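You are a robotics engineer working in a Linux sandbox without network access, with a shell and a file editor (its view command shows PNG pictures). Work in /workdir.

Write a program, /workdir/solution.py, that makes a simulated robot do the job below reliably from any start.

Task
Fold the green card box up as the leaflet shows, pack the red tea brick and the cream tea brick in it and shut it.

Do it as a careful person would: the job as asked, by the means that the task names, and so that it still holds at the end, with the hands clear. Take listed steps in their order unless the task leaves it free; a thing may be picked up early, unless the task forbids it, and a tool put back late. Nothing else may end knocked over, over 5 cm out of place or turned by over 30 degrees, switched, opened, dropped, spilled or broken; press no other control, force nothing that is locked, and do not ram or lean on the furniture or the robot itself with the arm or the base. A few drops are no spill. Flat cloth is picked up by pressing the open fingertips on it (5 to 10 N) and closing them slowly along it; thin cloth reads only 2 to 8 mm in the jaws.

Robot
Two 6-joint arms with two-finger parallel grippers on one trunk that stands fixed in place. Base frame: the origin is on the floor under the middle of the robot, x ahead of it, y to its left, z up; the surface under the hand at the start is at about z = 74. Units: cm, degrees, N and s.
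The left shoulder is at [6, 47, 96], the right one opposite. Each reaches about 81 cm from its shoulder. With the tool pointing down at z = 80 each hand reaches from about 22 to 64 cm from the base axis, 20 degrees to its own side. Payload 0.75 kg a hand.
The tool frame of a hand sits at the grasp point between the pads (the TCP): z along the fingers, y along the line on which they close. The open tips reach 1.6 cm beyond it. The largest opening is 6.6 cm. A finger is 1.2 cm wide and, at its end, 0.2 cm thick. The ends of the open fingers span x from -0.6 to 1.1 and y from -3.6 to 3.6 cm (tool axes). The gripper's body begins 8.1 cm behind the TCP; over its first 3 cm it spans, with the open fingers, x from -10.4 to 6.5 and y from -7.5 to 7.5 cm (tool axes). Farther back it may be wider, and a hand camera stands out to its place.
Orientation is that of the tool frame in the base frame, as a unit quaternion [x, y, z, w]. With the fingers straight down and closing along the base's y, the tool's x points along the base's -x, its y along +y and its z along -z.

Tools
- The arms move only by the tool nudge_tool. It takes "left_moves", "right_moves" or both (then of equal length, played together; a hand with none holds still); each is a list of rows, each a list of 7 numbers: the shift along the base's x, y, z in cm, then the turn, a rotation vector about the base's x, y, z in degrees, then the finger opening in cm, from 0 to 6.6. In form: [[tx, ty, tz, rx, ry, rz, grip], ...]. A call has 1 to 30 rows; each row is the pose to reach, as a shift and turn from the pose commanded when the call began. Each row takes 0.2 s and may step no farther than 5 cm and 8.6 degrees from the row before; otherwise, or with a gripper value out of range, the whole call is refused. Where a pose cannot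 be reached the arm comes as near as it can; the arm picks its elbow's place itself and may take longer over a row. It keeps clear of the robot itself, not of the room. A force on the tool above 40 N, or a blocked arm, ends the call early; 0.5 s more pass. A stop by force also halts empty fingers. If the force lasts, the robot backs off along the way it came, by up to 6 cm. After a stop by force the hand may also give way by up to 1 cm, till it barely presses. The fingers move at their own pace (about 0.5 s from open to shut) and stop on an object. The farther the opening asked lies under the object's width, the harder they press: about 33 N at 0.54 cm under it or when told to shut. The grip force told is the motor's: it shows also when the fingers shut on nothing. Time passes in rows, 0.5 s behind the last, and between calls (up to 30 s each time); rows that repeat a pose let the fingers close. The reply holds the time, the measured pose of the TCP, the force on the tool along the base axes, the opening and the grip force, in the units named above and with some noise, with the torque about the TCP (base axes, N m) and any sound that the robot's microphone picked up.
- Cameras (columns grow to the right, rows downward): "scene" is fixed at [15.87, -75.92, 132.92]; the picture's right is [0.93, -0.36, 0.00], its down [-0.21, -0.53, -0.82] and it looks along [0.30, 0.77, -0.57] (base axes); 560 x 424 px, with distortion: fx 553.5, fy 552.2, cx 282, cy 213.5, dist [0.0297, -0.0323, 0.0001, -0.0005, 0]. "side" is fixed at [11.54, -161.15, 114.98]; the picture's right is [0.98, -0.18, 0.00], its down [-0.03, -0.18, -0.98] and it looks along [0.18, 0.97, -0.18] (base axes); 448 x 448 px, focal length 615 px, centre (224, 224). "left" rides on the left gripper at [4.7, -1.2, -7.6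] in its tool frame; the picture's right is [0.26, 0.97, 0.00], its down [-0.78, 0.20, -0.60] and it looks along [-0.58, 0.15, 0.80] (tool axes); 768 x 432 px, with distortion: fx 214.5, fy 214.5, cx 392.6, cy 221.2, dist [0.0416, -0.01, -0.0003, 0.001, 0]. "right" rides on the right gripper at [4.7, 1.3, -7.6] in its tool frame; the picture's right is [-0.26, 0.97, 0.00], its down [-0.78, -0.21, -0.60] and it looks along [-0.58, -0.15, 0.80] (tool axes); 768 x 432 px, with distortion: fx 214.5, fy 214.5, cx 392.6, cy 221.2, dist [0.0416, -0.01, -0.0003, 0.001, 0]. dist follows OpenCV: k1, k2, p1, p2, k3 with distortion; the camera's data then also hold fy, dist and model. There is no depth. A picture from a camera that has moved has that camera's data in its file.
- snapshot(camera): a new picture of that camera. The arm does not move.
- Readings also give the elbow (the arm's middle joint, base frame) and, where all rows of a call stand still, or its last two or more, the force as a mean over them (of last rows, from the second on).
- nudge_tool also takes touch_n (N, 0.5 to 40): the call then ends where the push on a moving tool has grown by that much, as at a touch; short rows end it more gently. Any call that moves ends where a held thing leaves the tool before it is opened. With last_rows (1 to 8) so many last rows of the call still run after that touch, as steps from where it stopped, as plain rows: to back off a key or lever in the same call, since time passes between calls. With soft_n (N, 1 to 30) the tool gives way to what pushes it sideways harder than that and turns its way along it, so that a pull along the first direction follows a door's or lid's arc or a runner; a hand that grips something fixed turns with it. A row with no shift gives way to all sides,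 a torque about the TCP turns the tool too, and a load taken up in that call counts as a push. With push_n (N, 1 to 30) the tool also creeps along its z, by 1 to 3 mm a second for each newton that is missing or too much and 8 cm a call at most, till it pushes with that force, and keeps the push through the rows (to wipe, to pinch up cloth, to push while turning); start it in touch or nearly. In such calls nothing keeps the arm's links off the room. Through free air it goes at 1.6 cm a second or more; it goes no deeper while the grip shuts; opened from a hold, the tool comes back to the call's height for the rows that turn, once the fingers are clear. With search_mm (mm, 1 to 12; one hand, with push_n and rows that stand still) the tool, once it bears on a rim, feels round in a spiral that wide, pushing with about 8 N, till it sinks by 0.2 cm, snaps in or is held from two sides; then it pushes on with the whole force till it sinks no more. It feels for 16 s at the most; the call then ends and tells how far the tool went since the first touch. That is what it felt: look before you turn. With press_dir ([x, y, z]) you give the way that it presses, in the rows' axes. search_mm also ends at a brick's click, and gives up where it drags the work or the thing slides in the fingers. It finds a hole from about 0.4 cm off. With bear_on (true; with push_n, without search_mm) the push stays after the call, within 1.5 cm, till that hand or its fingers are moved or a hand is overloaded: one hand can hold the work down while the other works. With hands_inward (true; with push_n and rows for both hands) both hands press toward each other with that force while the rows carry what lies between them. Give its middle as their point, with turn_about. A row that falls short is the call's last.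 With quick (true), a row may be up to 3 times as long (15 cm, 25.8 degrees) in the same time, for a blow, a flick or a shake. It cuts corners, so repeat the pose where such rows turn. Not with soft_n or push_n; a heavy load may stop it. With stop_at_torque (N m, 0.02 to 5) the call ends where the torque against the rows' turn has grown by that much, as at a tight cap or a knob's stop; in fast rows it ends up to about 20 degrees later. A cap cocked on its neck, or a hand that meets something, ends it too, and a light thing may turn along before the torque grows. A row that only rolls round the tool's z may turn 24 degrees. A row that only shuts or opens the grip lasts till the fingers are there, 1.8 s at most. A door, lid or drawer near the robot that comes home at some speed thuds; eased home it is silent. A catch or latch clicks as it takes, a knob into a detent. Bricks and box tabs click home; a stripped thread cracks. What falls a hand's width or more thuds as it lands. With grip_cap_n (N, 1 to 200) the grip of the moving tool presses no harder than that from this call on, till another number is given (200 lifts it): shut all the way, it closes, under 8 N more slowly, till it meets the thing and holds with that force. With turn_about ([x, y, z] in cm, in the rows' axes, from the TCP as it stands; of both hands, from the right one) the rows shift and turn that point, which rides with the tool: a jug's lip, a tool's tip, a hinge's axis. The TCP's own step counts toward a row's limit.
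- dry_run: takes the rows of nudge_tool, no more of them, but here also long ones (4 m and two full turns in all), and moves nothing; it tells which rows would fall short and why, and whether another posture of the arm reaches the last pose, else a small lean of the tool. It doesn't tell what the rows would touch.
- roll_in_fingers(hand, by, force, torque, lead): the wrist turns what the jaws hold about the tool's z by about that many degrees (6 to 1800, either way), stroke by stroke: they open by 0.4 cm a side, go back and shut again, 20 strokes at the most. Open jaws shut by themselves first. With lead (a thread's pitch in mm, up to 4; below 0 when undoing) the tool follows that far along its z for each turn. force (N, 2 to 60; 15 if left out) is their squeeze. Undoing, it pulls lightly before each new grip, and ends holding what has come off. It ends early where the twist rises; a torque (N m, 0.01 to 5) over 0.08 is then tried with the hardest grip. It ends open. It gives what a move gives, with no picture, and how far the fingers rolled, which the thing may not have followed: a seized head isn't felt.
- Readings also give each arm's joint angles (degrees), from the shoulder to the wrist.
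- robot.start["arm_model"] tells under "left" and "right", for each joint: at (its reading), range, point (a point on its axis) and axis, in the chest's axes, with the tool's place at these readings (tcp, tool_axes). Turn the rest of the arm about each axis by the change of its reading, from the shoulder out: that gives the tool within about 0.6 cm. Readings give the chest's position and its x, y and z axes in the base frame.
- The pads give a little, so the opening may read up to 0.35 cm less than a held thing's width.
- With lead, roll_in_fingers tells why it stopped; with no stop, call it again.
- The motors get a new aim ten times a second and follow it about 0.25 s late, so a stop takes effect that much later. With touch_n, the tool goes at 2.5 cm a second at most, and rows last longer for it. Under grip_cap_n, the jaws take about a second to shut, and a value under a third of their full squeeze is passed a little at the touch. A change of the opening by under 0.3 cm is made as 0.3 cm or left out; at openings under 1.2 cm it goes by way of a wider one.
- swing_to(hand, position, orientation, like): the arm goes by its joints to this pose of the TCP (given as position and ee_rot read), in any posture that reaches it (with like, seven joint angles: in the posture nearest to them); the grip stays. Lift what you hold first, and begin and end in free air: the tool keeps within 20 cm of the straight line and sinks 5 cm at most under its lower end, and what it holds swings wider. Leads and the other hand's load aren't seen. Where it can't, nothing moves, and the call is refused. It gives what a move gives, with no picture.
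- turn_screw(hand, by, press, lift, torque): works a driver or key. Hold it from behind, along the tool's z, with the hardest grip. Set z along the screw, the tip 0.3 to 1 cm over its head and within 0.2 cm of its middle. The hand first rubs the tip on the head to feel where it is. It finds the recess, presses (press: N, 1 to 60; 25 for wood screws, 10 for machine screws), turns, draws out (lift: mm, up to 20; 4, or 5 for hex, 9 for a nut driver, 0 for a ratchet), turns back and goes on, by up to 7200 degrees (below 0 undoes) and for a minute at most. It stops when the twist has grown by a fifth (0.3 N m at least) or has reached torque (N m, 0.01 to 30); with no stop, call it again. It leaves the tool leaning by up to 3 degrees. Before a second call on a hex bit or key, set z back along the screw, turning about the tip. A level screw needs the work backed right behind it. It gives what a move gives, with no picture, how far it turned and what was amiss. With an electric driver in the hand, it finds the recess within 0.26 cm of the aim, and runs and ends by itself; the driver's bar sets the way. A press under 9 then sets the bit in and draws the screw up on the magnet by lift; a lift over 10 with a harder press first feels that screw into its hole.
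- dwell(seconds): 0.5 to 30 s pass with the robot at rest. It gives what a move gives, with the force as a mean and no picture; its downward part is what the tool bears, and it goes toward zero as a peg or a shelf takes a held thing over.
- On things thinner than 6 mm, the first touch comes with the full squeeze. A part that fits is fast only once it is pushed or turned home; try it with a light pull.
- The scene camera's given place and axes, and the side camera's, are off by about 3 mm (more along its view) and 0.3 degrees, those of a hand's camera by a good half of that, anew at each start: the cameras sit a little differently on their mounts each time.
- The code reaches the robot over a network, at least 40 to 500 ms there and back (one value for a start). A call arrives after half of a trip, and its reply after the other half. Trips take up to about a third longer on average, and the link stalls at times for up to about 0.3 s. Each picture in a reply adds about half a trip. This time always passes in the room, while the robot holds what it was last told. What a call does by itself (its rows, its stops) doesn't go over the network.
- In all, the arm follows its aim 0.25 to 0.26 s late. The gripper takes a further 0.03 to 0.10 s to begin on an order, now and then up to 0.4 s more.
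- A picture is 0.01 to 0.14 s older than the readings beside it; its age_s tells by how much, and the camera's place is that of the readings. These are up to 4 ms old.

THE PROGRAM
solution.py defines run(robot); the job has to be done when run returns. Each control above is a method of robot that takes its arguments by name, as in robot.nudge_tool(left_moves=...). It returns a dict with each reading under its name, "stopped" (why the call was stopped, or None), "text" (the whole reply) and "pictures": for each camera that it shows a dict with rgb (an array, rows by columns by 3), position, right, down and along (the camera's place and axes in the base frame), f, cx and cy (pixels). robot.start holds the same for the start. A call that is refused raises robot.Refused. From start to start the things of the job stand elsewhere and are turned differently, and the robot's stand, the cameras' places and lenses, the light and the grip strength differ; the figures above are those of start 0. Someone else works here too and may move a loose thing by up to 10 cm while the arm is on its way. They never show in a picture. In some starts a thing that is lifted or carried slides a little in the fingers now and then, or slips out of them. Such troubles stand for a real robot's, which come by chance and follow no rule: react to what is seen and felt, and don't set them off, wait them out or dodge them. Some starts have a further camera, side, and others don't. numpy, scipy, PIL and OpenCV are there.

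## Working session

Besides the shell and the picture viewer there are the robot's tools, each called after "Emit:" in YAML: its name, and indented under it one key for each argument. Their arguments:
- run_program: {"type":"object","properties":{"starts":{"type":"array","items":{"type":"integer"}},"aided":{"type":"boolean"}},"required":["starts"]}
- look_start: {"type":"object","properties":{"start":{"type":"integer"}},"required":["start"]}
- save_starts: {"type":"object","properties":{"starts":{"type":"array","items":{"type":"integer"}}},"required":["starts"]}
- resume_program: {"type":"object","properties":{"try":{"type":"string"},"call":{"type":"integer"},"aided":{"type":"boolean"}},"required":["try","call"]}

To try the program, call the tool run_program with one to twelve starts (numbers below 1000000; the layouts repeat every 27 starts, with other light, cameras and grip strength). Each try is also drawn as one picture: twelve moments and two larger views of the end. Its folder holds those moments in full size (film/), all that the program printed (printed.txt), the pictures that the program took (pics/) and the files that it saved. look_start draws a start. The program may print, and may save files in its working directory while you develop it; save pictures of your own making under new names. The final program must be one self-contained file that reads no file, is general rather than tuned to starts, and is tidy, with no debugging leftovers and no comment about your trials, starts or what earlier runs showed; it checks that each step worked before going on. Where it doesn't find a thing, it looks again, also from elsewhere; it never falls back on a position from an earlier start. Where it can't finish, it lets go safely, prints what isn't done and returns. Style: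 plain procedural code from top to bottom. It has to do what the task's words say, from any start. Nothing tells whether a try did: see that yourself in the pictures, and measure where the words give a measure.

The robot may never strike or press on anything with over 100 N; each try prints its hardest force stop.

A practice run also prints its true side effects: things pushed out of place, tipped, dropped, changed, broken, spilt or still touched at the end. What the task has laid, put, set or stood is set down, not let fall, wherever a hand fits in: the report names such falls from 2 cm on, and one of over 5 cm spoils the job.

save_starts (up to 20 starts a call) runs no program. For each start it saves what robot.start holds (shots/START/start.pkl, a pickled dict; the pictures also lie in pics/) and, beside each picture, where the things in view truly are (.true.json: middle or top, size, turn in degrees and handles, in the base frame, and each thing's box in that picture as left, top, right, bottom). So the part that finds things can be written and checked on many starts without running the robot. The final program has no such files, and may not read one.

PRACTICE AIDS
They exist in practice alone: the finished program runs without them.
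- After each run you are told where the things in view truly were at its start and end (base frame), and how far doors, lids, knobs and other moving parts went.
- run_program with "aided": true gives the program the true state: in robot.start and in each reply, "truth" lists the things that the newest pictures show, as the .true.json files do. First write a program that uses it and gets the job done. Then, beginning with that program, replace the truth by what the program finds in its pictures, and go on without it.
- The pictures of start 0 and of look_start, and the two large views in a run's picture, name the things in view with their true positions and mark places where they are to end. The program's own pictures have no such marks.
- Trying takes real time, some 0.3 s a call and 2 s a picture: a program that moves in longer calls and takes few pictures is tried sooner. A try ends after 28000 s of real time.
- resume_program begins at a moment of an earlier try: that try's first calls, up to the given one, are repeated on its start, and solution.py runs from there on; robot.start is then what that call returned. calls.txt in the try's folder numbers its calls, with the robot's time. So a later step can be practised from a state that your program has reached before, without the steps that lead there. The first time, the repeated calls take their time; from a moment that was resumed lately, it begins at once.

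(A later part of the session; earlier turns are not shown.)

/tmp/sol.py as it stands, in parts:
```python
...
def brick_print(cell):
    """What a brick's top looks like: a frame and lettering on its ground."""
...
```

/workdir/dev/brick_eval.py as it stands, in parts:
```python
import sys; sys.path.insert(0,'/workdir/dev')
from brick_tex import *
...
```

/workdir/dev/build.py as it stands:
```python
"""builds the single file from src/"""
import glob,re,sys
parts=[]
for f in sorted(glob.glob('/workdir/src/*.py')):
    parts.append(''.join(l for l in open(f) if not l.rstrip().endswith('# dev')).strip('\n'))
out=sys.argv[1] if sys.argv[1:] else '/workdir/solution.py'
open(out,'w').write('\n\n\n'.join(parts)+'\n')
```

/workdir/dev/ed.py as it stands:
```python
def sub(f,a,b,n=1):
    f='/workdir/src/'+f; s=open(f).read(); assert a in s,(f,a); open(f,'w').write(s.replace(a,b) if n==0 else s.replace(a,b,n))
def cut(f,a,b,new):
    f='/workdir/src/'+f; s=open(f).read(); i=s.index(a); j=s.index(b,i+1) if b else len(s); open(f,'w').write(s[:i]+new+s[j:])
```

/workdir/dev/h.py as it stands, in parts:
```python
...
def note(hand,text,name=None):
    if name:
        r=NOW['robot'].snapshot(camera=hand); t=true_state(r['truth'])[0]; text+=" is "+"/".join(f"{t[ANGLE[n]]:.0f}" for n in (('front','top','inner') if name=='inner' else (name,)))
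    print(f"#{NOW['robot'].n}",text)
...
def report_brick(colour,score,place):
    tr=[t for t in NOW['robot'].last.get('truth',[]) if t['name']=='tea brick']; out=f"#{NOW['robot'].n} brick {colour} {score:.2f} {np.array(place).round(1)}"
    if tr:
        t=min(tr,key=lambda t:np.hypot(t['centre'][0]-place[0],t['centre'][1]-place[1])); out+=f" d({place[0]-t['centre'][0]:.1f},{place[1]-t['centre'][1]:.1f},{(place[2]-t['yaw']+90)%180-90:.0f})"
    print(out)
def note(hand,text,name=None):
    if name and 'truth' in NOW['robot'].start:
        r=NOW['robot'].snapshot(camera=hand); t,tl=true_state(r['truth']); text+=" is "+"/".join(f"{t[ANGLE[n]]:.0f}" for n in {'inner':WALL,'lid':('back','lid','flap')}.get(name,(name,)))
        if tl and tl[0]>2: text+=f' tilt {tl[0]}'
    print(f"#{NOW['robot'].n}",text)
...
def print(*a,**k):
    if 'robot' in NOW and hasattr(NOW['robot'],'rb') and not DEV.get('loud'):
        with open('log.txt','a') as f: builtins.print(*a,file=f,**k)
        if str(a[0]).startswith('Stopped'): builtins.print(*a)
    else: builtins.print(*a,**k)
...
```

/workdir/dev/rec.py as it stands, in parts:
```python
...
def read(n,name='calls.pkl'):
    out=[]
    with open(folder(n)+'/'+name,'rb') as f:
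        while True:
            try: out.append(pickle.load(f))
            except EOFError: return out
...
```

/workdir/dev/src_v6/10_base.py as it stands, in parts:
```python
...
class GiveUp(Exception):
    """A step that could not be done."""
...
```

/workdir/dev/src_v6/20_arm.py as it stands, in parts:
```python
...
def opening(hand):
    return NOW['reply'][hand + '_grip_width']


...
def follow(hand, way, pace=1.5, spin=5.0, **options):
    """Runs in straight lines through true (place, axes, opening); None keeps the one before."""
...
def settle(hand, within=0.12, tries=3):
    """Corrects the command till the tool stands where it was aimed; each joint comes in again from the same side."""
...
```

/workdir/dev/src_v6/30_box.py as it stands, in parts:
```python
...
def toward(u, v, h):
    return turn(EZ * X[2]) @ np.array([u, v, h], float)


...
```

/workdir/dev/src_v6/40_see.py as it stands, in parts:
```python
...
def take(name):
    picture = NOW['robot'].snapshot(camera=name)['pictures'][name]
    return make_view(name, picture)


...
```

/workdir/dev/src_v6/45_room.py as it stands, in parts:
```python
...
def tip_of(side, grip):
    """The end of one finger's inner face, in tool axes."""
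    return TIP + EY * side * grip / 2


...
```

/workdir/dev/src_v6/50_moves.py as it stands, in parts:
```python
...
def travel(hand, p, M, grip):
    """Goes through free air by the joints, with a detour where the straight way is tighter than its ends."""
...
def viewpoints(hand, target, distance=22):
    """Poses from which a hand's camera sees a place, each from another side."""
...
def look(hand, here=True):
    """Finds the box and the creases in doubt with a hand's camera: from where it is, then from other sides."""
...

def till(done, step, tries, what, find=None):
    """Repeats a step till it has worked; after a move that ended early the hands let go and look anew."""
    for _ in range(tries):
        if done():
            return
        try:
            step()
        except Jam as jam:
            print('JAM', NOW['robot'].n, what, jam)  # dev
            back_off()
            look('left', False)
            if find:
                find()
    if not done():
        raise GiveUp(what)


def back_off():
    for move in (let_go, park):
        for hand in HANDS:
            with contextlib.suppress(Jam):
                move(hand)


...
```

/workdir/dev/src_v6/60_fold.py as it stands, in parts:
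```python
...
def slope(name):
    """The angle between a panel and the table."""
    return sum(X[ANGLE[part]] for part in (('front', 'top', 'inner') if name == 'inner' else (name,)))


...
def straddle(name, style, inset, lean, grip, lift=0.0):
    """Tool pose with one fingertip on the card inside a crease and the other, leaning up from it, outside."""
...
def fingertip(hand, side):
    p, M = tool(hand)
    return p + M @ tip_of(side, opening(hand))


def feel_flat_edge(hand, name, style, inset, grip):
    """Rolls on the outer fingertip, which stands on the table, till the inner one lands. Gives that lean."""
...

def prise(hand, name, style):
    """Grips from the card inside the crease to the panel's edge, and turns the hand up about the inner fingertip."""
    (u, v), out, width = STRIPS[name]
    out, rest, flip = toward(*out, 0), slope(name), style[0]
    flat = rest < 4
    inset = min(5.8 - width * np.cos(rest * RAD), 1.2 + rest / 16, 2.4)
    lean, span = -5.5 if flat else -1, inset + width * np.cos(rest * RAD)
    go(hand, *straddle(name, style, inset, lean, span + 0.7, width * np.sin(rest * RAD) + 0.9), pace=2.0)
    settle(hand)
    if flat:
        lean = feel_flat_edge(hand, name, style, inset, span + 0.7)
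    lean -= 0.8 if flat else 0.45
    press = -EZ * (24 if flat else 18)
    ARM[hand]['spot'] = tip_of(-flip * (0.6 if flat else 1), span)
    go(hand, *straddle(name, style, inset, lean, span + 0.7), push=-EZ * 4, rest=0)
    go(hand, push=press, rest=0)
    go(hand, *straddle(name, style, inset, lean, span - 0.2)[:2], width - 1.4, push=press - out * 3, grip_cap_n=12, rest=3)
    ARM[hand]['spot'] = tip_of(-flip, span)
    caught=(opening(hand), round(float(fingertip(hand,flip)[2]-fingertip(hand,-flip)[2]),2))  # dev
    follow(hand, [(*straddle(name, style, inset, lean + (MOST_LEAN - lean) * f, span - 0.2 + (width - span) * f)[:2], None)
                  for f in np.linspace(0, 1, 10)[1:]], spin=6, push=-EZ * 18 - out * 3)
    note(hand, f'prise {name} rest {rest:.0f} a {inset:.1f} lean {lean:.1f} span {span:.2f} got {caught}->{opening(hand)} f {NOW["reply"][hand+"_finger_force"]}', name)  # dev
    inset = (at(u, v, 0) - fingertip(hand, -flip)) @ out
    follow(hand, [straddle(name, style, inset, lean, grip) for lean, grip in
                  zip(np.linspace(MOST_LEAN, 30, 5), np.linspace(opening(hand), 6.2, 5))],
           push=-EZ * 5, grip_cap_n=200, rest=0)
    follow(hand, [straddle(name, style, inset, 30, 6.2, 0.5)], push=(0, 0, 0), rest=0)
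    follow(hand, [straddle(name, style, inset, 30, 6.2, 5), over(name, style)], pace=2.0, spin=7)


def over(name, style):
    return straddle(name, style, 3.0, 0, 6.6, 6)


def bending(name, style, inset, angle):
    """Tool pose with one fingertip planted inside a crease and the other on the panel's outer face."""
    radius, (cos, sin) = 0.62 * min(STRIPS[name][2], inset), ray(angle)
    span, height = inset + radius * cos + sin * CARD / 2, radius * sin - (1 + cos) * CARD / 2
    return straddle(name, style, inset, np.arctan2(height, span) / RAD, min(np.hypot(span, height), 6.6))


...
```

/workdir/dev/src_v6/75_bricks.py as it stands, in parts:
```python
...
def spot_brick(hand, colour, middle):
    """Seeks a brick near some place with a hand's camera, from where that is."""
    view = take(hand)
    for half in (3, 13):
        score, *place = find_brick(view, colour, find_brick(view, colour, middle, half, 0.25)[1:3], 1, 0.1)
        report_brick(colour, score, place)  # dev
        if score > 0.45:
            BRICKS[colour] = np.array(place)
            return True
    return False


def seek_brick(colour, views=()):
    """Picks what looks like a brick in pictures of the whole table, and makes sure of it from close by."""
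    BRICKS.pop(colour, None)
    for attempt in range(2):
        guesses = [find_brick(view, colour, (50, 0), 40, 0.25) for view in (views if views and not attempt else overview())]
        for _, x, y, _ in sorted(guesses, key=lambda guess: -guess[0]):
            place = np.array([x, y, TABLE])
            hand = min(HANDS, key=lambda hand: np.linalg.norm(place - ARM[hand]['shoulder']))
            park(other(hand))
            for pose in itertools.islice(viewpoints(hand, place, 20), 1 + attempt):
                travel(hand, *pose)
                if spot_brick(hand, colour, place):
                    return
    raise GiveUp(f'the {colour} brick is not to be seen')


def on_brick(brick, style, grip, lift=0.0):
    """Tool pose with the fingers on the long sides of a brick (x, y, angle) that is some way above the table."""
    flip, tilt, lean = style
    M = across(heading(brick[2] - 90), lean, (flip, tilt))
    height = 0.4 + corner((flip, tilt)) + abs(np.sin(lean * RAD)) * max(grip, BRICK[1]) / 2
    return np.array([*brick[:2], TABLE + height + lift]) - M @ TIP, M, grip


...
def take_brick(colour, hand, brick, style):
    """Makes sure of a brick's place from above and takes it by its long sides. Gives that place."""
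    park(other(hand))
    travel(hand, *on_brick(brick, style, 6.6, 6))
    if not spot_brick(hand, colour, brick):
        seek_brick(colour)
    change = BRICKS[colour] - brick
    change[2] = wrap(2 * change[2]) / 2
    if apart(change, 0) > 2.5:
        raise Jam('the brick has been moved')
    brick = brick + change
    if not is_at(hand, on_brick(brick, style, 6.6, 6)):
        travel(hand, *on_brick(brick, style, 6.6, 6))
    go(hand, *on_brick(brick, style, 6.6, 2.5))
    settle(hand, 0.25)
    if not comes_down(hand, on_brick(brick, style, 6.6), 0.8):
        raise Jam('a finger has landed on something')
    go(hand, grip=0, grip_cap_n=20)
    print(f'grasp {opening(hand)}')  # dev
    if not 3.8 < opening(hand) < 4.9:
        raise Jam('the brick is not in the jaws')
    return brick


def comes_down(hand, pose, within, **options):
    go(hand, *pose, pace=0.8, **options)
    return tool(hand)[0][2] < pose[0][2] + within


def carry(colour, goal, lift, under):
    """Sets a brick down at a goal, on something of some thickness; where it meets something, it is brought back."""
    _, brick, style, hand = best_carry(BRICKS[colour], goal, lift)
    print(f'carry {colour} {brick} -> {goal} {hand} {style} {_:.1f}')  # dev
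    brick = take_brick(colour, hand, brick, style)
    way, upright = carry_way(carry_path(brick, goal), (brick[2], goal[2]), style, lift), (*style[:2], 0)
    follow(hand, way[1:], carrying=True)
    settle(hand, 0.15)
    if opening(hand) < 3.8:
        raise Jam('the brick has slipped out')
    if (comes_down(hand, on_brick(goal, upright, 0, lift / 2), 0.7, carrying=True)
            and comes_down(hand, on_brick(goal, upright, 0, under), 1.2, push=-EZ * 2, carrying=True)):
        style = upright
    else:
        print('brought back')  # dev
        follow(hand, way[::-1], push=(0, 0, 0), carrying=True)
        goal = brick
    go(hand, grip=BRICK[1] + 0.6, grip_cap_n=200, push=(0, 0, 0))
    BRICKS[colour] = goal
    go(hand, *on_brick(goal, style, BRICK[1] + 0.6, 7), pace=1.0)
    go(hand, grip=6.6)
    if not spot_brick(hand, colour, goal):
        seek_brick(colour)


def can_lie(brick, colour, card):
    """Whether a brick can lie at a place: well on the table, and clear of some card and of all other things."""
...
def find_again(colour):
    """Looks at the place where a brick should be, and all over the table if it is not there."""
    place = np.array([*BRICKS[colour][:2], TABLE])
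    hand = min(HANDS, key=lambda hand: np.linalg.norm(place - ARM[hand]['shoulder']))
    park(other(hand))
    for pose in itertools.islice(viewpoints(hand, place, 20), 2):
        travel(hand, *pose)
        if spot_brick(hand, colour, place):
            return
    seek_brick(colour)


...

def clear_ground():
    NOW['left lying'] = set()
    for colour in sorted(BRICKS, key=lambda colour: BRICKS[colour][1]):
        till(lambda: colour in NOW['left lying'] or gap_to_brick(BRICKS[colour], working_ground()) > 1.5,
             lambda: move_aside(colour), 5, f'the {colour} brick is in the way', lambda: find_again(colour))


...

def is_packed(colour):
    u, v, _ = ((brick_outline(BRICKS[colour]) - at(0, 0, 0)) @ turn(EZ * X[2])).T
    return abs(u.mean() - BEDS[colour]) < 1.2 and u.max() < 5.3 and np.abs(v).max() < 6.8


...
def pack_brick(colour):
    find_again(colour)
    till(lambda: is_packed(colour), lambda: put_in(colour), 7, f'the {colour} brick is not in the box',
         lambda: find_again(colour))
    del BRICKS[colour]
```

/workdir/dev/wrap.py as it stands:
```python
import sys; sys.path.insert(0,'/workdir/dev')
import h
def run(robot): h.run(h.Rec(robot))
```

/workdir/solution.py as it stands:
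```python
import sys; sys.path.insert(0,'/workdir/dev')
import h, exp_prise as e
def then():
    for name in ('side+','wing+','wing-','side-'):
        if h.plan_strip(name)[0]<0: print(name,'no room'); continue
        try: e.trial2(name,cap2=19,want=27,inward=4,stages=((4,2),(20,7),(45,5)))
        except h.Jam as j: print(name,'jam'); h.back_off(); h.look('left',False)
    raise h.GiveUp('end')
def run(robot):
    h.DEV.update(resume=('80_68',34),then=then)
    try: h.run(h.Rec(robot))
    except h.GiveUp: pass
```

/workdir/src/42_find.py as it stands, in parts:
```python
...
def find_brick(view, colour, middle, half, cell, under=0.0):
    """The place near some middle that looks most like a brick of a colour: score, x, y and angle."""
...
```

```bash
cd /workdir && cat > /tmp/e4.py <<'EOF'
import sys; sys.path.insert(0,'/workdir/dev')
from ed import *
cut('75_bricks','    view = take(hand)\n    for half in (3, 13):','def seek_brick','''    view = take(hand)
    score, *place = find_brick(view, colour, find_brick(view, colour, middle, 13, 0.25)[1:3], 1, 0.1)
    report_brick(colour, score, place)  # dev
    if score > 0.48:
        BRICKS[colour] = np.array(place)
    return score > 0.48


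''')
sub('75_bricks','''    if (comes_down(hand, on_brick(goal, upright, 0, lift / 2), 0.7, carrying=True)
            and comes_down(hand, on_brick(goal, upright, 0, under), 1.2, push=-EZ * 2, carrying=True)):
        style = upright
''','''    free = (comes_down(hand, on_brick(goal, upright, 0, lift / 2), 0.7, carrying=True)
            and comes_down(hand, on_brick(goal, upright, 0, under), 1.2, push=-EZ * 2, carrying=True))
    if free:
        style = upright
''')
sub('75_bricks','''    go(hand, grip=6.6)
    if not spot_brick(hand, colour, goal):
        seek_brick(colour)
''','''    go(hand, grip=6.6)
    if not free:
        raise Jam('something lies where the brick is to go')
    if not spot_brick(hand, colour, goal):
        find_again(colour)
''')
sub('75_bricks','''    if not spot_brick(hand, colour, brick):
        seek_brick(colour)
''','''    if not spot_brick(hand, colour, brick):
        find_again(colour)
''')
sub('75_bricks','''    for pose in itertools.islice(viewpoints(hand, place, 20), 2):
        travel(hand, *pose)
        if spot_brick(hand, colour, place):
            return
    seek_brick(colour)
''','''    for pose in itertools.islice(viewpoints(hand, place, 20), 3):
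        travel(hand, *pose)
        if spot_brick(hand, colour, place):
            return
    seek_brick(colour)


def find_bricks():
    for colour in list(BRICKS):
        find_again(colour)
''')
sub('75_bricks','''def clear_ground():
    NOW['left lying'] = set()
''','''def clear_ground():
    """Takes the bricks out of the way of the folding."""
    NOW['left lying'] = set()
''')
sub('75_bricks',"f'the {colour} brick is in the way', lambda: find_again(colour))","f'the {colour} brick is in the way')")
sub('75_bricks','''    return abs(u.mean() - BEDS[colour]) < 1.2 and u.max() < 5.3 and np.abs(v).max() < 6.8
''','''    return -6.6 < u.min() and u.max() < (0.3 if 'cream' in BRICKS.keys() - {colour} else 5.3) and np.abs(v).max() < 6.8
''')
sub('75_bricks','''def is_packed(colour):
''','''def is_packed(colour):
    """Whether a brick lies in the box, and leaves room for the wings, the flap and the brick still to come."""
''')
sub('75_bricks',''', f'the {colour} brick is not in the box',
         lambda: find_again(colour))''',", f'the {colour} brick is not in the box')")
sub('50_moves','def till(done, step, tries, what, find=None):','def till(done, step, tries, what):')
sub('50_moves','''            if find:
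                find()
''','''            find_bricks()
''')
cut('60_fold','def prise(hand, name, style):','def over(','''def prise(hand, name, style):
    """Grips from the card inside the crease to the panel's edge, and turns the hand up about the inner fingertip.

    The edge of a flat panel is held by friction alone, so once it is off the table the hand presses and grips harder.
    """
    (u, v), out, width = STRIPS[name]
    out, rest, flip = toward(*out, 0), max(slope(name), 0), style[0]
    flat = rest < 4
    inset = min(5.8 - width * np.cos(rest * RAD), 1.2 + rest / 16, 2.4)
    lean, span = -5.5 if flat else -1, inset + width * np.cos(rest * RAD)

    def turned(first, last, count):
        return [(*straddle(name, style, inset, angle, np.interp(angle, (lean, MOST_LEAN), (span - 0.2, width)))[:2], None)
                for angle in np.linspace(first, last, count + 1)[1:]]

    go(hand, *straddle(name, style, inset, lean, span + 0.7, width * np.sin(rest * RAD) + 0.9), pace=2.0)
    settle(hand)
    lean = feel_flat_edge(hand, name, style, inset, span + 0.7) - 0.8 if flat else lean - 0.45
    press = -EZ * (24 if flat else 18)
    ARM[hand]['spot'] = tip_of(-flip * (0.6 if flat else 1), span)
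    go(hand, *straddle(name, style, inset, lean, span + 0.7), push=-EZ * 4, rest=0)
    go(hand, push=press, rest=0)
    go(hand, *straddle(name, style, inset, lean, span - 0.2)[:2], width - 1.4, push=press - out * 3, grip_cap_n=12, rest=3)
    ARM[hand]['spot'] = tip_of(-flip, span)
    caught=(opening(hand), round(float(fingertip(hand,flip)[2]-fingertip(hand,-flip)[2]),2))  # dev
    if flat:
        follow(hand, turned(lean, lean + 4, 2), rest=0)
        go(hand, push=press - EZ * np.clip(26 - NOW['reply'][hand + '_ft_force'][2], 0, 11) - out * 4)
        follow(hand, turned(lean + 4, 17, 7), rest=0, grip_cap_n=(15, 19, 17)[NOW['tries'] % 3])
    follow(hand, turned(17, MOST_LEAN, 5) if flat else turned(lean, MOST_LEAN, 9), spin=6, push=-EZ * 18 - out * 3)
    note(hand, f'prise {name} rest {rest:.0f} a {inset:.1f} lean {lean:.1f} span {span:.2f} got {caught}->{opening(hand)} f {NOW["reply"][hand+"_finger_force"]}', name)  # dev
    inset = (at(u, v, 0) - fingertip(hand, -flip)) @ out
    way = [straddle(name, style, inset, *step) for step in np.linspace((MOST_LEAN, opening(hand)), (30, 6.2), 5)]
    go(hand, *way[0], push=-EZ * 8, grip_cap_n=200, rest=0)
    follow(hand, way[1:], push=-EZ * 4, rest=0)
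    follow(hand, [straddle(name, style, inset, 30, 6.2, 0.5)], push=(0, 0, 0), rest=0)
    follow(hand, [straddle(name, style, inset, 30, 6.2, 5), over(name, style)], pace=2.0, spin=7)


''')
EOF
cat dev/ed.py; python3 /tmp/e4.py; grep -n "till(" src/*.py | cut -c1-170
```

```text
def sub(f,a,b,n=1):
    f='/workdir/src/'+f; s=open(f).read(); assert a in s,(f,a); open(f,'w').write(s.replace(a,b) if n==0 else s.replace(a,b,n))
def cut(f,a,b,new):
    f='/workdir/src/'+f; s=open(f).read(); i=s.index(a); j=s.index(b,i+1) if b else len(s); open(f,'w').write(s[:i]+new+s[j:])
src/50_moves.py:124:def till(done, step, tries, what, find=None):
src/60_fold.py:179:    till(lambda: slope(name) >= enough + 3 - 3 * NOW['bends'], lambda: work_strip(name, goal), 14, f'the {name} is not up')
src/62_ears.py:117:        till(lambda: X[ANGLE[name]] >= 83 - 2 * NOW['bends'], lambda: work_ear(name), 5, f'the {name} is not in')
src/70_front.py:213:    till(lambda: X[ANGLE['top']] > 40, crease_front, 10, 'the top of the front wall is not creased')
src/70_front.py:215:    till(lambda: NOW['clicks'] >= 2, make_front, 4, 'the front wall is not locked')
src/75_bricks.py:207:        till(lambda: colour in NOW['left lying'] or gap_to_brick(BRICKS[colour], working_ground()) > 1.5,
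src/75_bricks.py:234:    till(lambda: is_packed(colour), lambda: put_in(colour), 7, f'the {colour} brick is not in the box',
src/90_run.py:15:             ('raise the back wall', lambda: till(lambda: X[ANGLE['back']] > 38, raise_back, 4, 'the back wall is not up')),
src/90_run.py:17:             ('shut the lid', lambda: till(is_shut, shut, 4, 'the lid does not stay shut'))]Traceback (most recent call last):
  File "/tmp/e4.py", line 3, in <module>
    cut('75_bricks','    view = take(hand)\n    for half in (3, 13):','def seek_brick','''    view = take(hand)
    ~~~^^^^^^^^^^^^^^^^^^^^^^^^^^^^^^^^^^^^^^^^^^^^^^^^^^^^^^^^^^^^^^^^^^^^^^^^^^^^^^^^^^^^^^^^^^^^^^^^^^^^^^^^
        score, *place = find_brick(view, colour, find_brick(view, colour, middle, 13, 0.25)[1:3], 1, 0.1)
        ^^^^^^^^^^^^^^^^^^^^^^^^^^^^^^^^^^^^^^^^^^^^^^^^^^^^^^^^^^^^^^^^^^^^^^^^^^^^^^^^^^^^^^^^^^^^^^^^^
    ...<5 lines>...
    
    
    ''')
    ^^^^
  File "/workdir/dev/ed.py", line 4, in cut
    f='/workdir/src/'+f; s=open(f).read(); i=s.index(a); j=s.index(b,i+1) if b else len(s); open(f,'w').write(s[:i]+new+s[j:])
                           ~~~~^^^
FileNotFoundError: [Errno 2] No such file or directory: '/workdir/src/75_bricks'
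```

```bash
cd /workdir && cat src/62_ears.py src/70_front.py
```

```text
# ---------------------------------------------------------------- holding the card down, folding the ears

PIN_SPOTS = {'right': [(13.5, 0), (14, -5.5), (14, 5.5), (9, -4), (2, -1)],
             'left': [(-2, 0), (-9, 0), (-14, 0), (-14, 5), (-20, 0)]}


def pinning(hand, u, v, tilt, roll):
    """Tool pose with the shut fingertips on a spot of the card."""
    M = leaning(own_way(hand, at(u, v, 0)), tilt, roll)
    return at(u, v, CARD + 0.5 * np.sin(tilt * RAD) * abs(np.cos(roll * RAD))) - M @ TIP, M, 0.0


def plan_pin(hand, spots, other_way):
    """The room a hand has for pressing on one of some spots while the other works, and what gives its pose there."""
    best, card = (-np.inf, None), raised_card()
    for k, (u, v) in enumerate(spots):
        for tilt, roll in itertools.product(range(0, 43, 6), (0, 155, -155, 90, -90)):
            pose_for = functools.partial(pinning, hand, u, v, tilt, roll)
            pose = pose_for()
            most = min(1.5, margin(hand, [pose, drawn_back(pose, 6)]) / 2 - 1, on_table(at(u, v, 0)) - 1)
            most -= 0.1 * k + 0.005 * tilt
            if most > best[0]:
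                spare = min(most, room(hand, [pose], other_way), 3 * gap_to_hand(pose, card) - 1)
                best = (spare, pose_for) if spare > best[0] else best
    return best


def drawn_back(pose, back, up=0.0):
    p, M, grip = pose
    return p - M[:, 2] * back + EZ * up, M, grip


def pin(hand, pose_for, force):
    approach(hand, lambda: drawn_back(pose_for(), 3, 6))
    ARM[hand]['spot'] = TIP
    follow(hand, [drawn_back(pose_for(), 3, 2), drawn_back(pose_for(), 0, 0.5)], pace=2.0, rest=0)
    go(hand, *pose_for(), push=-EZ * force)


def unpin(hand):
    go(hand, push=(0, 0, 0), rest=0)
    go(hand, *drawn_back(aimed(hand), 4, 6), pace=2.0)


def pinching(name, spot, along, flip, grip, angles, back=0.0):
    """Tool pose with the fingers on either face of a panel; spot and along are given on the flat blank."""
    place, own = on_panel(name, spot, angles)
    M = axes(own @ [*along, 0], flip * own[:, 2])
    return place - M @ (TIP + EZ * back), M, grip


def on_ear(name, style, angle, grip, back=0.0):
    (u, v), (flip, lean) = PANELS[name][1], style
    along = ray(lean)[::-1] * np.sign([u, -v])
    return pinching(name, (u + 3.0 * np.sign(u), 10.0 * np.sign(v)), along, flip, grip, {name: angle}, back)


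def plan_ear(name):
    """Which hand folds an ear, how, and where the other one holds the card down; first comes the room it has."""
    plans = []
    for hand in HANDS:
        for style in [(flip, lean) for lean in (0, 8, -8, 16, -16) for flip in (1, -1)]:
            way = [on_ear(name, style, angle, 0) for angle in range(0, 151, 30)] + [on_ear(name, style, 0, 0, 5)]
            plans.append((min(room(hand, way), 2) - 0.02 * abs(style[1]), hand, style, way))
    plans = sorted(plans, key=lambda plan: -plan[0])[:3]
    for k, (spare, hand, style, way) in enumerate(plans):
        pin_spare, pose_for = plan_pin(other(hand), PIN_SPOTS[other(hand)], way) if spare > 0 else (spare, None)
        plans[k] = min(spare, pin_spare), hand, style, pose_for
    return max(plans, key=lambda plan: plan[0])


def roll_ear(hand, name, style, goal):
    """Pinches an ear from above and rolls it round its crease."""
    rest = X[ANGLE[name]]
    go(hand, *on_ear(name, style, rest, 2.4, 2.2))
    settle(hand, 0.2)
    go(hand, *on_ear(name, style, rest, 2.4))
    go(hand, grip=0)
    caught=opening(hand)  # dev
    follow(hand, [on_ear(name, style, angle, 0) for angle in np.linspace(rest, goal, 20)[1:]], spin=8, rest=4)
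    note(hand, f'ear {name} got {caught}->{opening(hand)} want {goal}', name)  # dev
    NOW['robot'].dwell(seconds=10)
    back = 0.62 * goal - 3
    follow(hand, [on_ear(name, style, angle, 0) for angle in np.linspace(goal, back, 9)[1:]], spin=8, rest=0)
    go(hand, grip=2.4)
    go(hand, *on_ear(name, style, back, 2.4, 5), pace=2.0)


def has_sunk(side):
    """Whether a side stands too low while it can still be bent on, with both its ears straight."""
    return X[ANGLE[side]] < 72 and max(X[ANGLE[name]] for name in NAMES if PANELS[name][0] == side) < 15


def work_ear(name):
    if has_sunk(PANELS[name][0]):
        fold_strip(PANELS[name][0], 150, 78)
        NOW['bends'] = 0
    arrange(lambda: plan_ear(name)[0], (40, 13, -50))
    _, hand, style, pose_for = plan_ear(name)
    park(hand)
    pin(other(hand), pose_for, 16)
    approach(hand, lambda: on_ear(name, style, X[ANGLE[name]], 2.4, 5))
    if has_sunk(PANELS[name][0]):
        raise Jam('the side has sprung back')
    try:
        roll_ear(hand, name, style, 147)
    finally:
        expect({name: 75}, 28)
    NOW['bends'] += 1
    unpin(other(hand))
    look(hand)


def fold_ears():
    for name in ('front ear+', 'back ear+', 'back ear-', 'front ear-'):
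        NOW['bends'] = 0
        till(lambda: X[ANGLE[name]] >= 83 - 2 * NOW['bends'], lambda: work_ear(name), 5, f'the {name} is not in')
# ---------------------------------------------------------------- the double front wall

WALL = ('front', 'top', 'inner')
LOCKED = {'front': 89.5, 'top': 83, 'inner': 97, 'side+': 89, 'side-': 89, 'front ear+': 90, 'front ear-': 90}
# the three angles to go through while creasing the top of the wall, each with the push along the front wall
HEM = (((55, 8, 7), 8), ((57, 12, 10), 15), ((58, 16, 12), 15), ((59, 20, 12), 15), ((59, 25, 12), 15), ((57, 32, 11), 15),
       ((51, 43, 11), 15), ((40, 60, 11), 14), ((6, 106, 10), 8), ((8, 60, 5), 0))


def wall_angles():
    return np.array([X[ANGLE[name]] for name in WALL])


def on_edge(style, angle, back=0.0):
    """Tool pose with the outer fingertip against the front panel's edge, the panel raised as a whole to an angle."""
    M = across(toward(1, 0, 0), -21, style)
    cos, sin = ray(angle) * (8.83 + back)
    return at(6.92 + cos, 0, sin + corner(style)) - M @ tip_of(style[0], 5), M, 5.0


def on_inner_wall(style, angles, grip, back=0.0):
    """Tool pose with the fingers on either face of the inner wall."""
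    place = on_panel('inner', (13.7 + corner(style), 0), dict(zip(WALL, angles)))[0]
    M = across(toward(1, 0, 0), max(sum(angles), 36) - 90, style)
    return place - M @ TIP - across(toward(1, 0, 0), sum(angles) - 90, (1, 0))[:, 2] * back, M, grip


def behind_wall(style, angle, back=0.0):
    """Tool pose with the open jaws round the front panel, the outer finger behind the front wall."""
    M = across(toward(1, 0, 0), -30, style)
    cos, sin = ray(max(angle, 55))
    apex = on_panel('front', (11.4, 0), dict(front=angle))[0]
    tip = apex + toward(sin, 0, -cos) * CARD / 2 - toward(cos, 0, sin) * 1.5 + toward(back, 0, 0)
    tip += toward(cos, 0, sin) / sin * max(TABLE + 0.25 - tip[2], 0)
    return tip + EZ * corner(style) - M @ tip_of(style[0], 6.6), M, 6.6


def compass(style, u, h):
    """Tool pose with the inner fingertip at a place and the outer one, lower down, behind the upright front wall."""
    span, drop = 7.15 - u, max(h - np.interp(h, (1.9, 3.0, 4.8, 7.0), (1.3, 1.6, 2.7, 3.5)), 0)
    grip, M = np.hypot(span, drop), across(toward(1, 0, 0), -np.arctan2(drop, span) / RAD, style)
    return at(u, 0, h + corner(style)) - M @ tip_of(-style[0], grip), M, grip


def rolling(style, curl):
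    """The same with the inner fingertip on the inner wall, which is curled over by an angle."""
    inner = np.interp(curl, (65, 90, 140, 160, 180), (21, 42, 48, 80, 105))
    u, h = np.array([6.92, 4.24]) + ray(90 + curl - inner) * 0.68 + ray(90 + curl) * 3.0 + ray(curl) * CARD / 2
    return compass(style, u, h)


def clamping(style, grip, lean=0.0, height=1.6):
    """Tool pose with the fingers on either side of the double wall."""
    M = across(toward(1, 0, 0), lean, style)
    return at(6.58, 0, height + corner(style)) - M @ TIP, M, grip


def front_way(style):
    return [on_edge(style, 0), on_edge(style, 62, -1.2), on_inner_wall(style, (22, 0, 0), 0, 3.5), on_inner_wall(style, (22, 0, 0), 0),
            on_inner_wall(style, HEM[-2][0], 0), behind_wall(style, 9), compass(style, 3.0, 8.6), clamping(style, 0, 18)]


def plan_front():
    """The room there is for the right hand to make the front wall, its style, and two poses for the left to hold the card."""
    landing = at(17.5, 0, 0)[None]
    spare, style = best_style('right', front_way)
    spare = min(spare + 0.5, on_table(landing)[0], gap_to_things(landing) - 1)
    if spare < 0:
        return spare, None, None, None
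    far = plan_pin('left', [(-9, 2), (-9, 5)], [on_inner_wall(style, HEM[-3][0], 0)])
    near = plan_pin('left', [(-1.5, 4), (-3, 4)], [on_edge(style, 62, -1.2), behind_wall(style, 88), rolling(style, 75)])
    return min(spare, far[0] + 0.5, near[0] + 0.5), style, far[1], near[1]


def lift_front(style):
    """Presses a fingertip against the edge of the front panel and carries it up and over."""
    hand, low = 'right', max(X[ANGLE['front']] - 9, 0)
    approach(hand, lambda: drawn_back(on_edge(style, low, 0.9), 0, 6))
    go(hand, *drawn_back(on_edge(style, low, 0.9), 0, 0.8))
    settle(hand)
    ARM[hand]['spot'] = tip_of(style[0], 5)
    expect({'front': 20}, 10)
    down = 1 if low == 0 else 0
    go(hand, *on_edge(style, low, 0.9), push=-EZ * 4 * down)
    go(hand, *on_edge(style, low), push=toward(-13, 0, -4 * down))
    go(hand, push=toward(-13, 0, -down))
    for rise in (1, 2.5, 4.5, 7):
        go(hand, *on_edge(style, low + rise), push=toward(-11, 0, 0.5), rest=0)
    go(hand, *on_edge(style, 18), push=toward(-10, 0, 1), pace=0.4, rest=0)
    follow(hand, [on_edge(style, angle, np.interp(angle, (25, 62), (0, -1.2))) for angle in np.linspace(25, 62, 8)],
           push=toward(-3, 0, 0), pace=1.0)
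    note(hand, 'lift', 'inner')  # dev
    go(hand, *on_edge(style, 35, 2), push=(0, 0, 0))


def hem(style):
    """Pinches the inner wall and bends it over, pushing along the front wall so that the wall's top takes the crease."""
    hand = 'right'
    approach(hand, lambda: on_inner_wall(style, wall_angles(), 2.0, 3.5))
    angles = wall_angles()
    go(hand, *on_inner_wall(style, angles, 2.0, 3.5))
    settle(hand, 0.2)
    go(hand, *on_inner_wall(style, angles, 2.0))
    go(hand, grip=0)
    ARM[hand]['spot'] = TIP + EZ * 2
    expect({'front': 40, 'top': 20}, 15)
    holding_back, worst = 0, 0
    for goal, force in HEM:
        cos, sin = ray(goal[0] + 7)
        outward = toward(sin, 0, -cos)
        follow(hand, [on_inner_wall(style, step, 0) for step in np.linspace(angles, goal, 6)[1:]],
               push=toward(-cos, 0, -sin) * force + outward * holding_back * force / 15, spin=6)
        angles, ahead = goal, (aimed(hand)[0] - tool(hand)[0]) @ outward
        holding_back, worst = np.clip(holding_back + 3 * (ahead - np.clip(ahead, -0.6, 0.2)), -3, 7), max(worst, ahead)
        note(hand, f'hem {goal} ahead {ahead:.2f} hold {holding_back:.1f}', 'inner' if goal[1] in (20, 32, 60, 106) else None)  # dev
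    expect({'inner': 4}, 5)
    if worst < 2.5:
        expect({'top': 54}, 12)
        expect({'front': 12}, 5)
    go(hand, grip=2.4)
    go(hand, *on_inner_wall(style, angles, 2.4, 4))


def crease_front():
    """Lifts the front panel off the table or, once it is off, creases the top of the wall."""
    arrange(lambda: plan_front()[0], USUAL, 2)
    _, style, far, near = plan_front()
    pose_for, step = (near, lift_front) if X[ANGLE['front']] < 14 else (far, hem)
    park('right')
    pin('left', pose_for, 18)
    step(style)
    unpin('left')
    look('right')


def raise_front(style):
    """Pushes the front wall upright from behind and brings the other finger over the inner wall."""
    hand, rest = 'right', X[ANGLE['front']]
    approach(hand, lambda: drawn_back(behind_wall(style, rest, 1.0), 8))
    go(hand, *drawn_back(behind_wall(style, rest, 1.0), 0, 0.3))
    settle(hand, 0.2)
    ARM[hand]['spot'] = tip_of(style[0], 6.6)
    expect({'front': 60, 'inner': 40})
    go(hand, *behind_wall(style, rest), push=toward(-3, 0, 0))
    for start, goal in itertools.pairwise(np.linspace(rest, 87, 4)):
        cos, sin = ray(goal)
        follow(hand, [behind_wall(style, angle) for angle in np.linspace(start, goal, 4)[1:]],
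               push=toward(-5 * sin - 2 * cos, 0, 3 * cos), pace=0.8, rest=0)
    note(hand, 'raised', 'inner')  # dev
    ARM[hand]['spot'] = TIP
    follow(hand, [compass(style, 2.0, 8.0), compass(style, 3.0, 8.6)], pace=0.8, push=toward(-3, 0, 0))


def roll(style):
    """Curls the inner wall over the ears with one fingertip; half way the left hand makes room."""
    hand, curl = 'right', 65
    follow(hand, [compass(style, 3.8, 7.0)], pace=0.4)
    for goal, (u, h) in ((95, (-1, -6)), (115, (0, -10)), (130, (0, -8)), (150, (0, -4)), (172, (0, -3))):
        follow(hand, [rolling(style, step) for step in np.linspace(curl, goal, 4)[1:]], push=toward(u, 0, h), pace=0.4)
        curl = goal
        for force in (13, 17, 21):
            if goal == 130 and fingertip(hand, -style[0])[2] > TABLE + 3.3:
                go(hand, push=-EZ * force)
        if goal in (95, 130, 172): note(hand, f'roll {goal} tip {local(fingertip(hand,-style[0]))}', 'inner')  # dev
        if goal == 95:
            unpin('left')
            shift('left', toward(-8, 0, 3))
    if fingertip(hand, -style[0])[2] > TABLE + 3:
        raise Jam('the inner wall does not go down')


def latch(style):
    """Squeezes the double wall and strokes the inner one down till the tabs click into their slots."""
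    hand = 'right'
    for squeeze in (16, 22, 200, 13, 19):
        go(hand, *clamping(style, 1.7, -3, 2.4), push=(0, 0, 0))
        go(hand, grip=0, grip_cap_n=squeeze, rest=3)
        note(hand, f'squeeze {squeeze} g {opening(hand)} clicks {NOW["clicks"]}', 'inner')  # dev
        if opening(hand) < 0.3:
            raise Jam('the double wall is not between the fingers')
        if NOW['clicks'] < 2:
            go(hand, *clamping(style, 0, 0, 2.2), push=-EZ * 14, rest=0)
            go(hand, *clamping(style, 0, 18, 1.2), push=-EZ * 19, spin=3)
            note(hand, f'stroke g {opening(hand)} clicks {NOW["clicks"]}', 'inner')  # dev
        go(hand, grip=1.7, grip_cap_n=200, push=(0, 0, 0))
        if NOW['clicks'] >= 2:
            break
    go(hand, grip=3.5)
    go(hand, *clamping(style, 3.5, 0, 8))


def make_front():
    """Raises the front wall and rolls its top and inner wall over the ears."""
    arrange(lambda: plan_front()[0], USUAL, 3)
    _, style, _, near = plan_front()
    if X[ANGLE['front']] < 75:
        pin('left', near, 18)
        raise_front(style)
        roll(style)
    else:
        approach('right', lambda: clamping(style, 5, 0, 7.5))
        go('right', *clamping(style, 5, 0, 2.4))
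    latch(style)
    park('left')
    if NOW['clicks'] >= 2:
        expect(LOCKED, 0.1)
        NOW['locked'] = set(LOCKED)
    doubt(slice(0, 3), (0.7, 0.7, 2))
    look('right')


def fold_front():
    till(lambda: X[ANGLE['top']] > 40, crease_front, 10, 'the top of the front wall is not creased')
    NOW['clicks'] = 0
    till(lambda: NOW['clicks'] >= 2, make_front, 4, 'the front wall is not locked')
```

```bash
cd /workdir && python3 - <<'EOF'
s=open('dev/ed.py').read()
s=s.replace("f='/workdir/src/'+f;","f='/workdir/src/'+f.removesuffix('.py')+'.py';")
open('dev/ed.py','w').write(s)
EOF
cat >> /tmp/e4.py <<'EOF'
cut('50_moves','def till(','def back_off','''def till(done, step, tries, what):
    """Repeats a step till it has worked; after a move that ended early, and half way, the hands let go and look anew."""
    for attempt in range(tries):
        if done():
            return
        try:
            if attempt == tries // 2 + 1:
                look_anew()
            if not done():
                step()
        except Jam as jam:
            print('JAM', NOW['robot'].n, what, jam)  # dev
            look_anew()
    if not done():
        raise GiveUp(what)


def look_anew():
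    back_off()
    look('left', False)
    find_bricks()


''')
EOF
python3 /tmp/e4.py && cat src/80_lid.py
```

```text
# ---------------------------------------------------------------- the back wall and the lid

LID_POSE = (45, 8, -68)


def holding_flap(flip, back, flap, grip, away=0.0):
    """Tool pose with the fingers on either face of the flap."""
    return pinching('flap', (-25.3, 0), (1, 0), flip, grip, dict(back=back, lid=0, flap=flap), away)


def cupping(flip, back, lid, away=0.0, ahead=0.0, grip=6.6):
    """Tool pose with one fingertip on the lid's outer face, at its end while it is low, and the other behind the box."""
    end = on_panel('lid', (-23.8, 0), dict(back=back, lid=lid))[0]
    lean = np.interp(back + lid, (45, 100, 160, 180), (25, 40, 40, 32))
    depth = np.interp(back + lid, (72, 100, 150), (2.5, 7.3, 8.6))
    M, (cos, sin) = across(toward(1, 0, 0), lean, (flip, 0)), ray(max(back + lid, 113 - lean))
    tip = end + toward(cos, 0, -sin) * depth - toward(sin, 0, cos) * (CARD / 2 + 0.15 + away)
    tip[2] = max(tip[2], TABLE + 0.6 + grip * np.sin(lean * RAD))
    return tip + toward(ahead, 0, 0) - M @ tip_of(flip, grip), M, grip


def cupping_way(flip):
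    return [cupping(flip, back, lid) for back, lid in ((24, 0), (70, 8), (90, 12), (90, 70), (90, 90))]


def best_flip(way_for):
    return max((room('left', way_for(flip)), flip) for flip in (1, -1))


def plan_back():
    """The room there is for raising the back wall; how the right hand holds, and how the left lifts and pushes."""
    hold = best_style('right', lambda style: [clamping(style, 3, 0, height) for height in (1.2, 7.5)])
    lift = best_flip(lambda flip: [holding_flap(flip, back, 68, 0, away) for back, away in ((0, 5), (0, 0), (62, 0))])
    push = best_flip(lambda flip: cupping_way(flip)[:3])
    return min(hold[0] + 0.4, lift[0], push[0]), hold[1], lift[1], push[1]


def lift_lid(flip):
    """Lifts the lid and the back wall by the flap."""
    hand, flap = 'left', max(X[ANGLE['flap']], 66)
    approach(hand, lambda: holding_flap(flip, X[ANGLE['back']], flap, 3, 5))
    settle(hand, 0.3)
    go(hand, *holding_flap(flip, X[ANGLE['back']], flap, 3))
    go(hand, grip=0)
    ARM[hand]['spot'] = TIP
    expect({'back': 27}, 12)
    for back in (12, 24, 36, 49, 62):
        cos, sin = ray(back)
        go(hand, *holding_flap(flip, back, flap, 0), push=toward(2 * sin - 3 * cos, 0, 2 * cos + 3 * sin), rest=0)
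    note(hand, f'lift lid g {opening(hand)}', 'lid')  # dev
    NOW['robot'].dwell(seconds=5)
    go(hand, *holding_flap(flip, 32, flap - 3, 0), push=(0, 0, 0))
    go(hand, grip=3.5)
    go(hand, *holding_flap(flip, 32, flap - 3, 3.5, 5))


def push_back_up(flip):
    """Gets behind the lid and pushes till the back wall stands."""
    hand, back, lid = 'left', X[ANGLE['back']] - 4, max(X[ANGLE['lid']], 0)
    approach(hand, lambda: drawn_back(cupping(flip, back, lid, 2.0), 0, 9))
    go(hand, *cupping(flip, back, lid, 2.0))
    ARM[hand]['spot'] = tip_of(flip, 6.6)
    follow(hand, [cupping(flip, back + (92 - back) * f, lid + 12 * f, ahead=0.8 * f) for f in np.linspace(0, 1, 14)])
    note(hand, 'back up', 'lid')  # dev


def raise_back():
    """The right hand holds the box by its front wall while the left lifts the lid and stands the back wall up."""
    arrange(lambda: plan_back()[0], LID_POSE, 4)
    _, style, lift_flip, push_flip = plan_back()
    park('left')
    approach('right', lambda: clamping(style, 3.2, 0, 7.5))
    settle('right', 0.3)
    go('right', *clamping(style, 3.2, 0, 1.2))
    go('right', grip=0)
    ARM['right']['spot'] = TIP
    go('right', *clamping(style, 0, 5, 1.2), push=-EZ * 7)
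    if X[ANGLE['back']] < 17:
        lift_lid(lift_flip)
        look('left')
    if X[ANGLE['back']] >= 17:
        lid = X[ANGLE['lid']]
        push_back_up(push_flip)
        expect({'back': 45}, 12)
        NOW['robot'].dwell(seconds=10)
        follow('left', [cupping(push_flip, back, lid) for back in np.linspace(90, 48, 8)] + [cupping(push_flip, 48, lid, 1.5)])
        shift('left', EZ * 8)
    go('right', *clamping(style, 3.2, 0, 1.2), push=(0, 0, 0))
    go('right', *clamping(style, 3.2, 0, 7.5))
    look('left', False)


def before_front(M, u, h):
    """Tool pose with the shut fingertips at a place in the box's middle plane."""
    return at(u, 0, h) - M @ TIP, M, 0.0


def plan_shut():
    """The room there is for shutting the lid, the left hand's way round, and the right hand's axes."""
    spare, flip = best_flip(cupping_way)
    if spare < 0:
        return spare, None, None
    card = np.vstack([raised_card(dict(back=90, lid=lid)) for lid in range(20, 91, 10)])
    best = (-np.inf, None)
    for skew, tilt, roll in itertools.product((0, 20, 40, 60, 80), (18, 26, 34, 42), (0, 45, -45, 90, -90, 135, -135)):
        M = leaning(own_way('right', at(8, 0, 0)) + skew, tilt, roll)
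        way = [before_front(M, 7.7, 0.4), before_front(M, 6.1, 6.8)]
        most = min(1.5, margin('right', way + [drawn_back(way[0], 6)]) / 2 - 1) - 0.005 * tilt
        if most > best[0]:
            there = min(most, gap_to_hand(way[0], card, False) - 1, room('right', way[:1], cupping_way(flip)[3:]))
            best = (there, M) if there > best[0] else best
    return min(spare, best[0] + 0.4, on_table(at(10, 0, 0))), flip, best[1]


def stand_before(M):
    """Brings the right fingertips up to the front wall and plants them there as a stop."""
    follow('right', [before_front(M, 9.6, 1.3), before_front(M, 7.6, 1.3)], pace=1.0)
    settle('right', 0.2)
    ARM['right']['spot'] = TIP
    go('right', *before_front(M, 7.6, 0.4), push=-EZ * 11)


def flap_height():
    """How high the edge of the flap hangs over the front wall, as the right camera shows it."""
    expect({'back': 89}, 2)
    expect({'lid': 66}, 10)
    expect({'flap': 60}, 5.5)
    doubt(slice(0, 3), (0.7, 0.7, 1.5))
    found = update(take('right'))
    report('right', found)  # dev
    return on_panel('flap', (-27, 0))[0][2] - TABLE if found else 6.5


def tuck_flap(flip, M):
    """The right hand bends the flap in while the left brings the lid down over it."""
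    go('right', push=(0, 0, 0))
    follow('right', [before_front(M, 10.5, 2), before_front(M, 9.5, 7.6)])
    settle('right', 0.2)
    lid, edge = 68, flap_height()
    for _ in range(3):
        if abs(edge - 6.5) > 0.5:
            lid += np.clip(4 * (edge - 6.5), -7, 7)
            go('left', *cupping(flip, 90, lid, grip=5.2))
            edge = flap_height()
    note('right', f'beside {lid:.0f} edge {edge:.1f}', 'lid')  # dev
    edge = np.clip(edge, 5.3, 7.5)
    for u, h, force in ((7.6, edge + 1.0, 1), (6.8, edge + 0.6, 4), (6.1, edge + 0.2, 5)):
        go('left', push=toward(2 + 0.8 * force, 0, -3), rest=0)
        go('right', *before_front(M, u, h), push=toward(-force, 0, -1), pace=0.5)
    note('right', f'pushed {local(fingertip("right",0))}', 'lid')  # dev
    for h, more in ((min(edge - 0.5, 6.0), 5), (5.2, 10)):
        go('right', *before_front(M, 6.1, h), push=toward(-5, 0, -3), pace=0.5)
        go('left', *cupping(flip, 90, lid + more, grip=5.0), push=toward(5, 0, -5))
    go('left', push=toward(5, 0, -8))
    note('right', f'down {local(fingertip("right",0))}', 'lid')  # dev
    go('right', *before_front(M, 8, 6), push=(0, 0, 0), pace=0.5)
    note('right', 'off', 'lid')  # dev


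def is_tucked():
    """Whether the right camera shows the lid down as far as it comes with the flap inside the wall."""
    expect({'back': 88}, 3)
    expect({'lid': 80, 'flap': 82}, 10)
    doubt(slice(0, 3), (0.5, 0.5, 1))
    found = update(take('right'))
    report('right', found)  # dev
    return found and X[ANGLE['back']] + X[ANGLE['lid']] > 163


def shut():
    """With the right hand before the box as a stop, pushes the lid up and over, tucks the flap in and presses it home."""
    arrange(lambda: plan_shut()[0], LID_POSE, 3)
    _, flip, M = plan_shut()
    park('left')
    approach('right', lambda: drawn_back(before_front(M, 9.6, 1.3), 3, 5))
    stand_before(M)
    stop, start = fingertip('right', 0), max(X[ANGLE['lid']], 0) + 14
    try:
        push_back_up(flip)
        X[:2] += toward((fingertip('right', 0) - stop) @ toward(1, 0, 0), 0, 0)[:2]
        print('stop gave', local(stop), local(fingertip('right', 0)))  # dev
        follow('left', [cupping(flip, 90, lid, ahead=0.5) for lid in np.linspace(min(start, 68), 68, 8)],
               pace=1.0, push=toward(2, 0, -4))
        go('left', *cupping(flip, 90, 68, grip=5.2))
        tuck_flap(flip, M)
        NOW['tucks'] += 1
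        if not is_tucked() and NOW['tucks'] % 3:
            raise Jam('the flap has not gone in')
        go('right', *before_front(M, 10.5, 5.5))
        stand_before(M)
        for lid, force in ((85, 8), (90, 12), (92, 20)):
            go('left', *cupping(flip, 90, lid, grip=5.2), push=toward(4, 0, -force))
        note('right', 'pressed', 'lid')  # dev
        NOW['robot'].dwell(seconds=10)
        go('left', push=(0, 0, 0))
        shift('left', toward(-0.5, 0, 1.5), pace=0.3)
        go('left', *drawn_back(cupping(flip, 60, 50, 2.0), 0, 5))
    finally:
        expect({'back': 55, 'lid': 55}, 8)
    unpin('right')
    park('left')
    park('right')
    see_lid()


def see_lid():
    """Tells a shut lid from one that has sprung open by which of the two fits a picture better."""
    travel('left', *next(viewpoints('left', at(-3, 0, 0), 30)))
    view = take('left')
    doubt(slice(0, 3), (0.5, 0.5, 1.5))
    known, results = (X.copy(), COV.copy()), []
    for back, lid, flap, spread in ((87, 94, 85, 3), (86, 76, 75, 5), (55, 55, 70, 8)):
        X[:], COV[:] = known
        expect({'lid': lid, 'flap': flap}, spread)
        expect({'back': back}, 1.5 if back > 80 else spread)
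        results.append(match(view, X, COV))
    print('see_lid', [(round(merit(r)), r[0][[ANGLE['back'], ANGLE['lid']]].round()) for r in results])  # dev
    found = accept(max(results, key=merit))
    report('left', found)  # dev
    if not found:
        look('left', False)


def is_shut():
    return X[ANGLE['back']] > 80 and X[ANGLE['back']] + X[ANGLE['lid']] > 173
```

```bash
cd /workdir && cp dev/wrap.py solution.py && python3 -c "
import sys; sys.path.insert(0,'dev'); import h
print(h.brick_print(0.25).shape,h.brick_print(0.1).shape)" && python3 dev/build.py /tmp/sol.py && python3 -m pyflakes /tmp/sol.py 2>&1 | head
```

```text
(49, 49) (121, 121)
python3.13: No module named pyflakes
```

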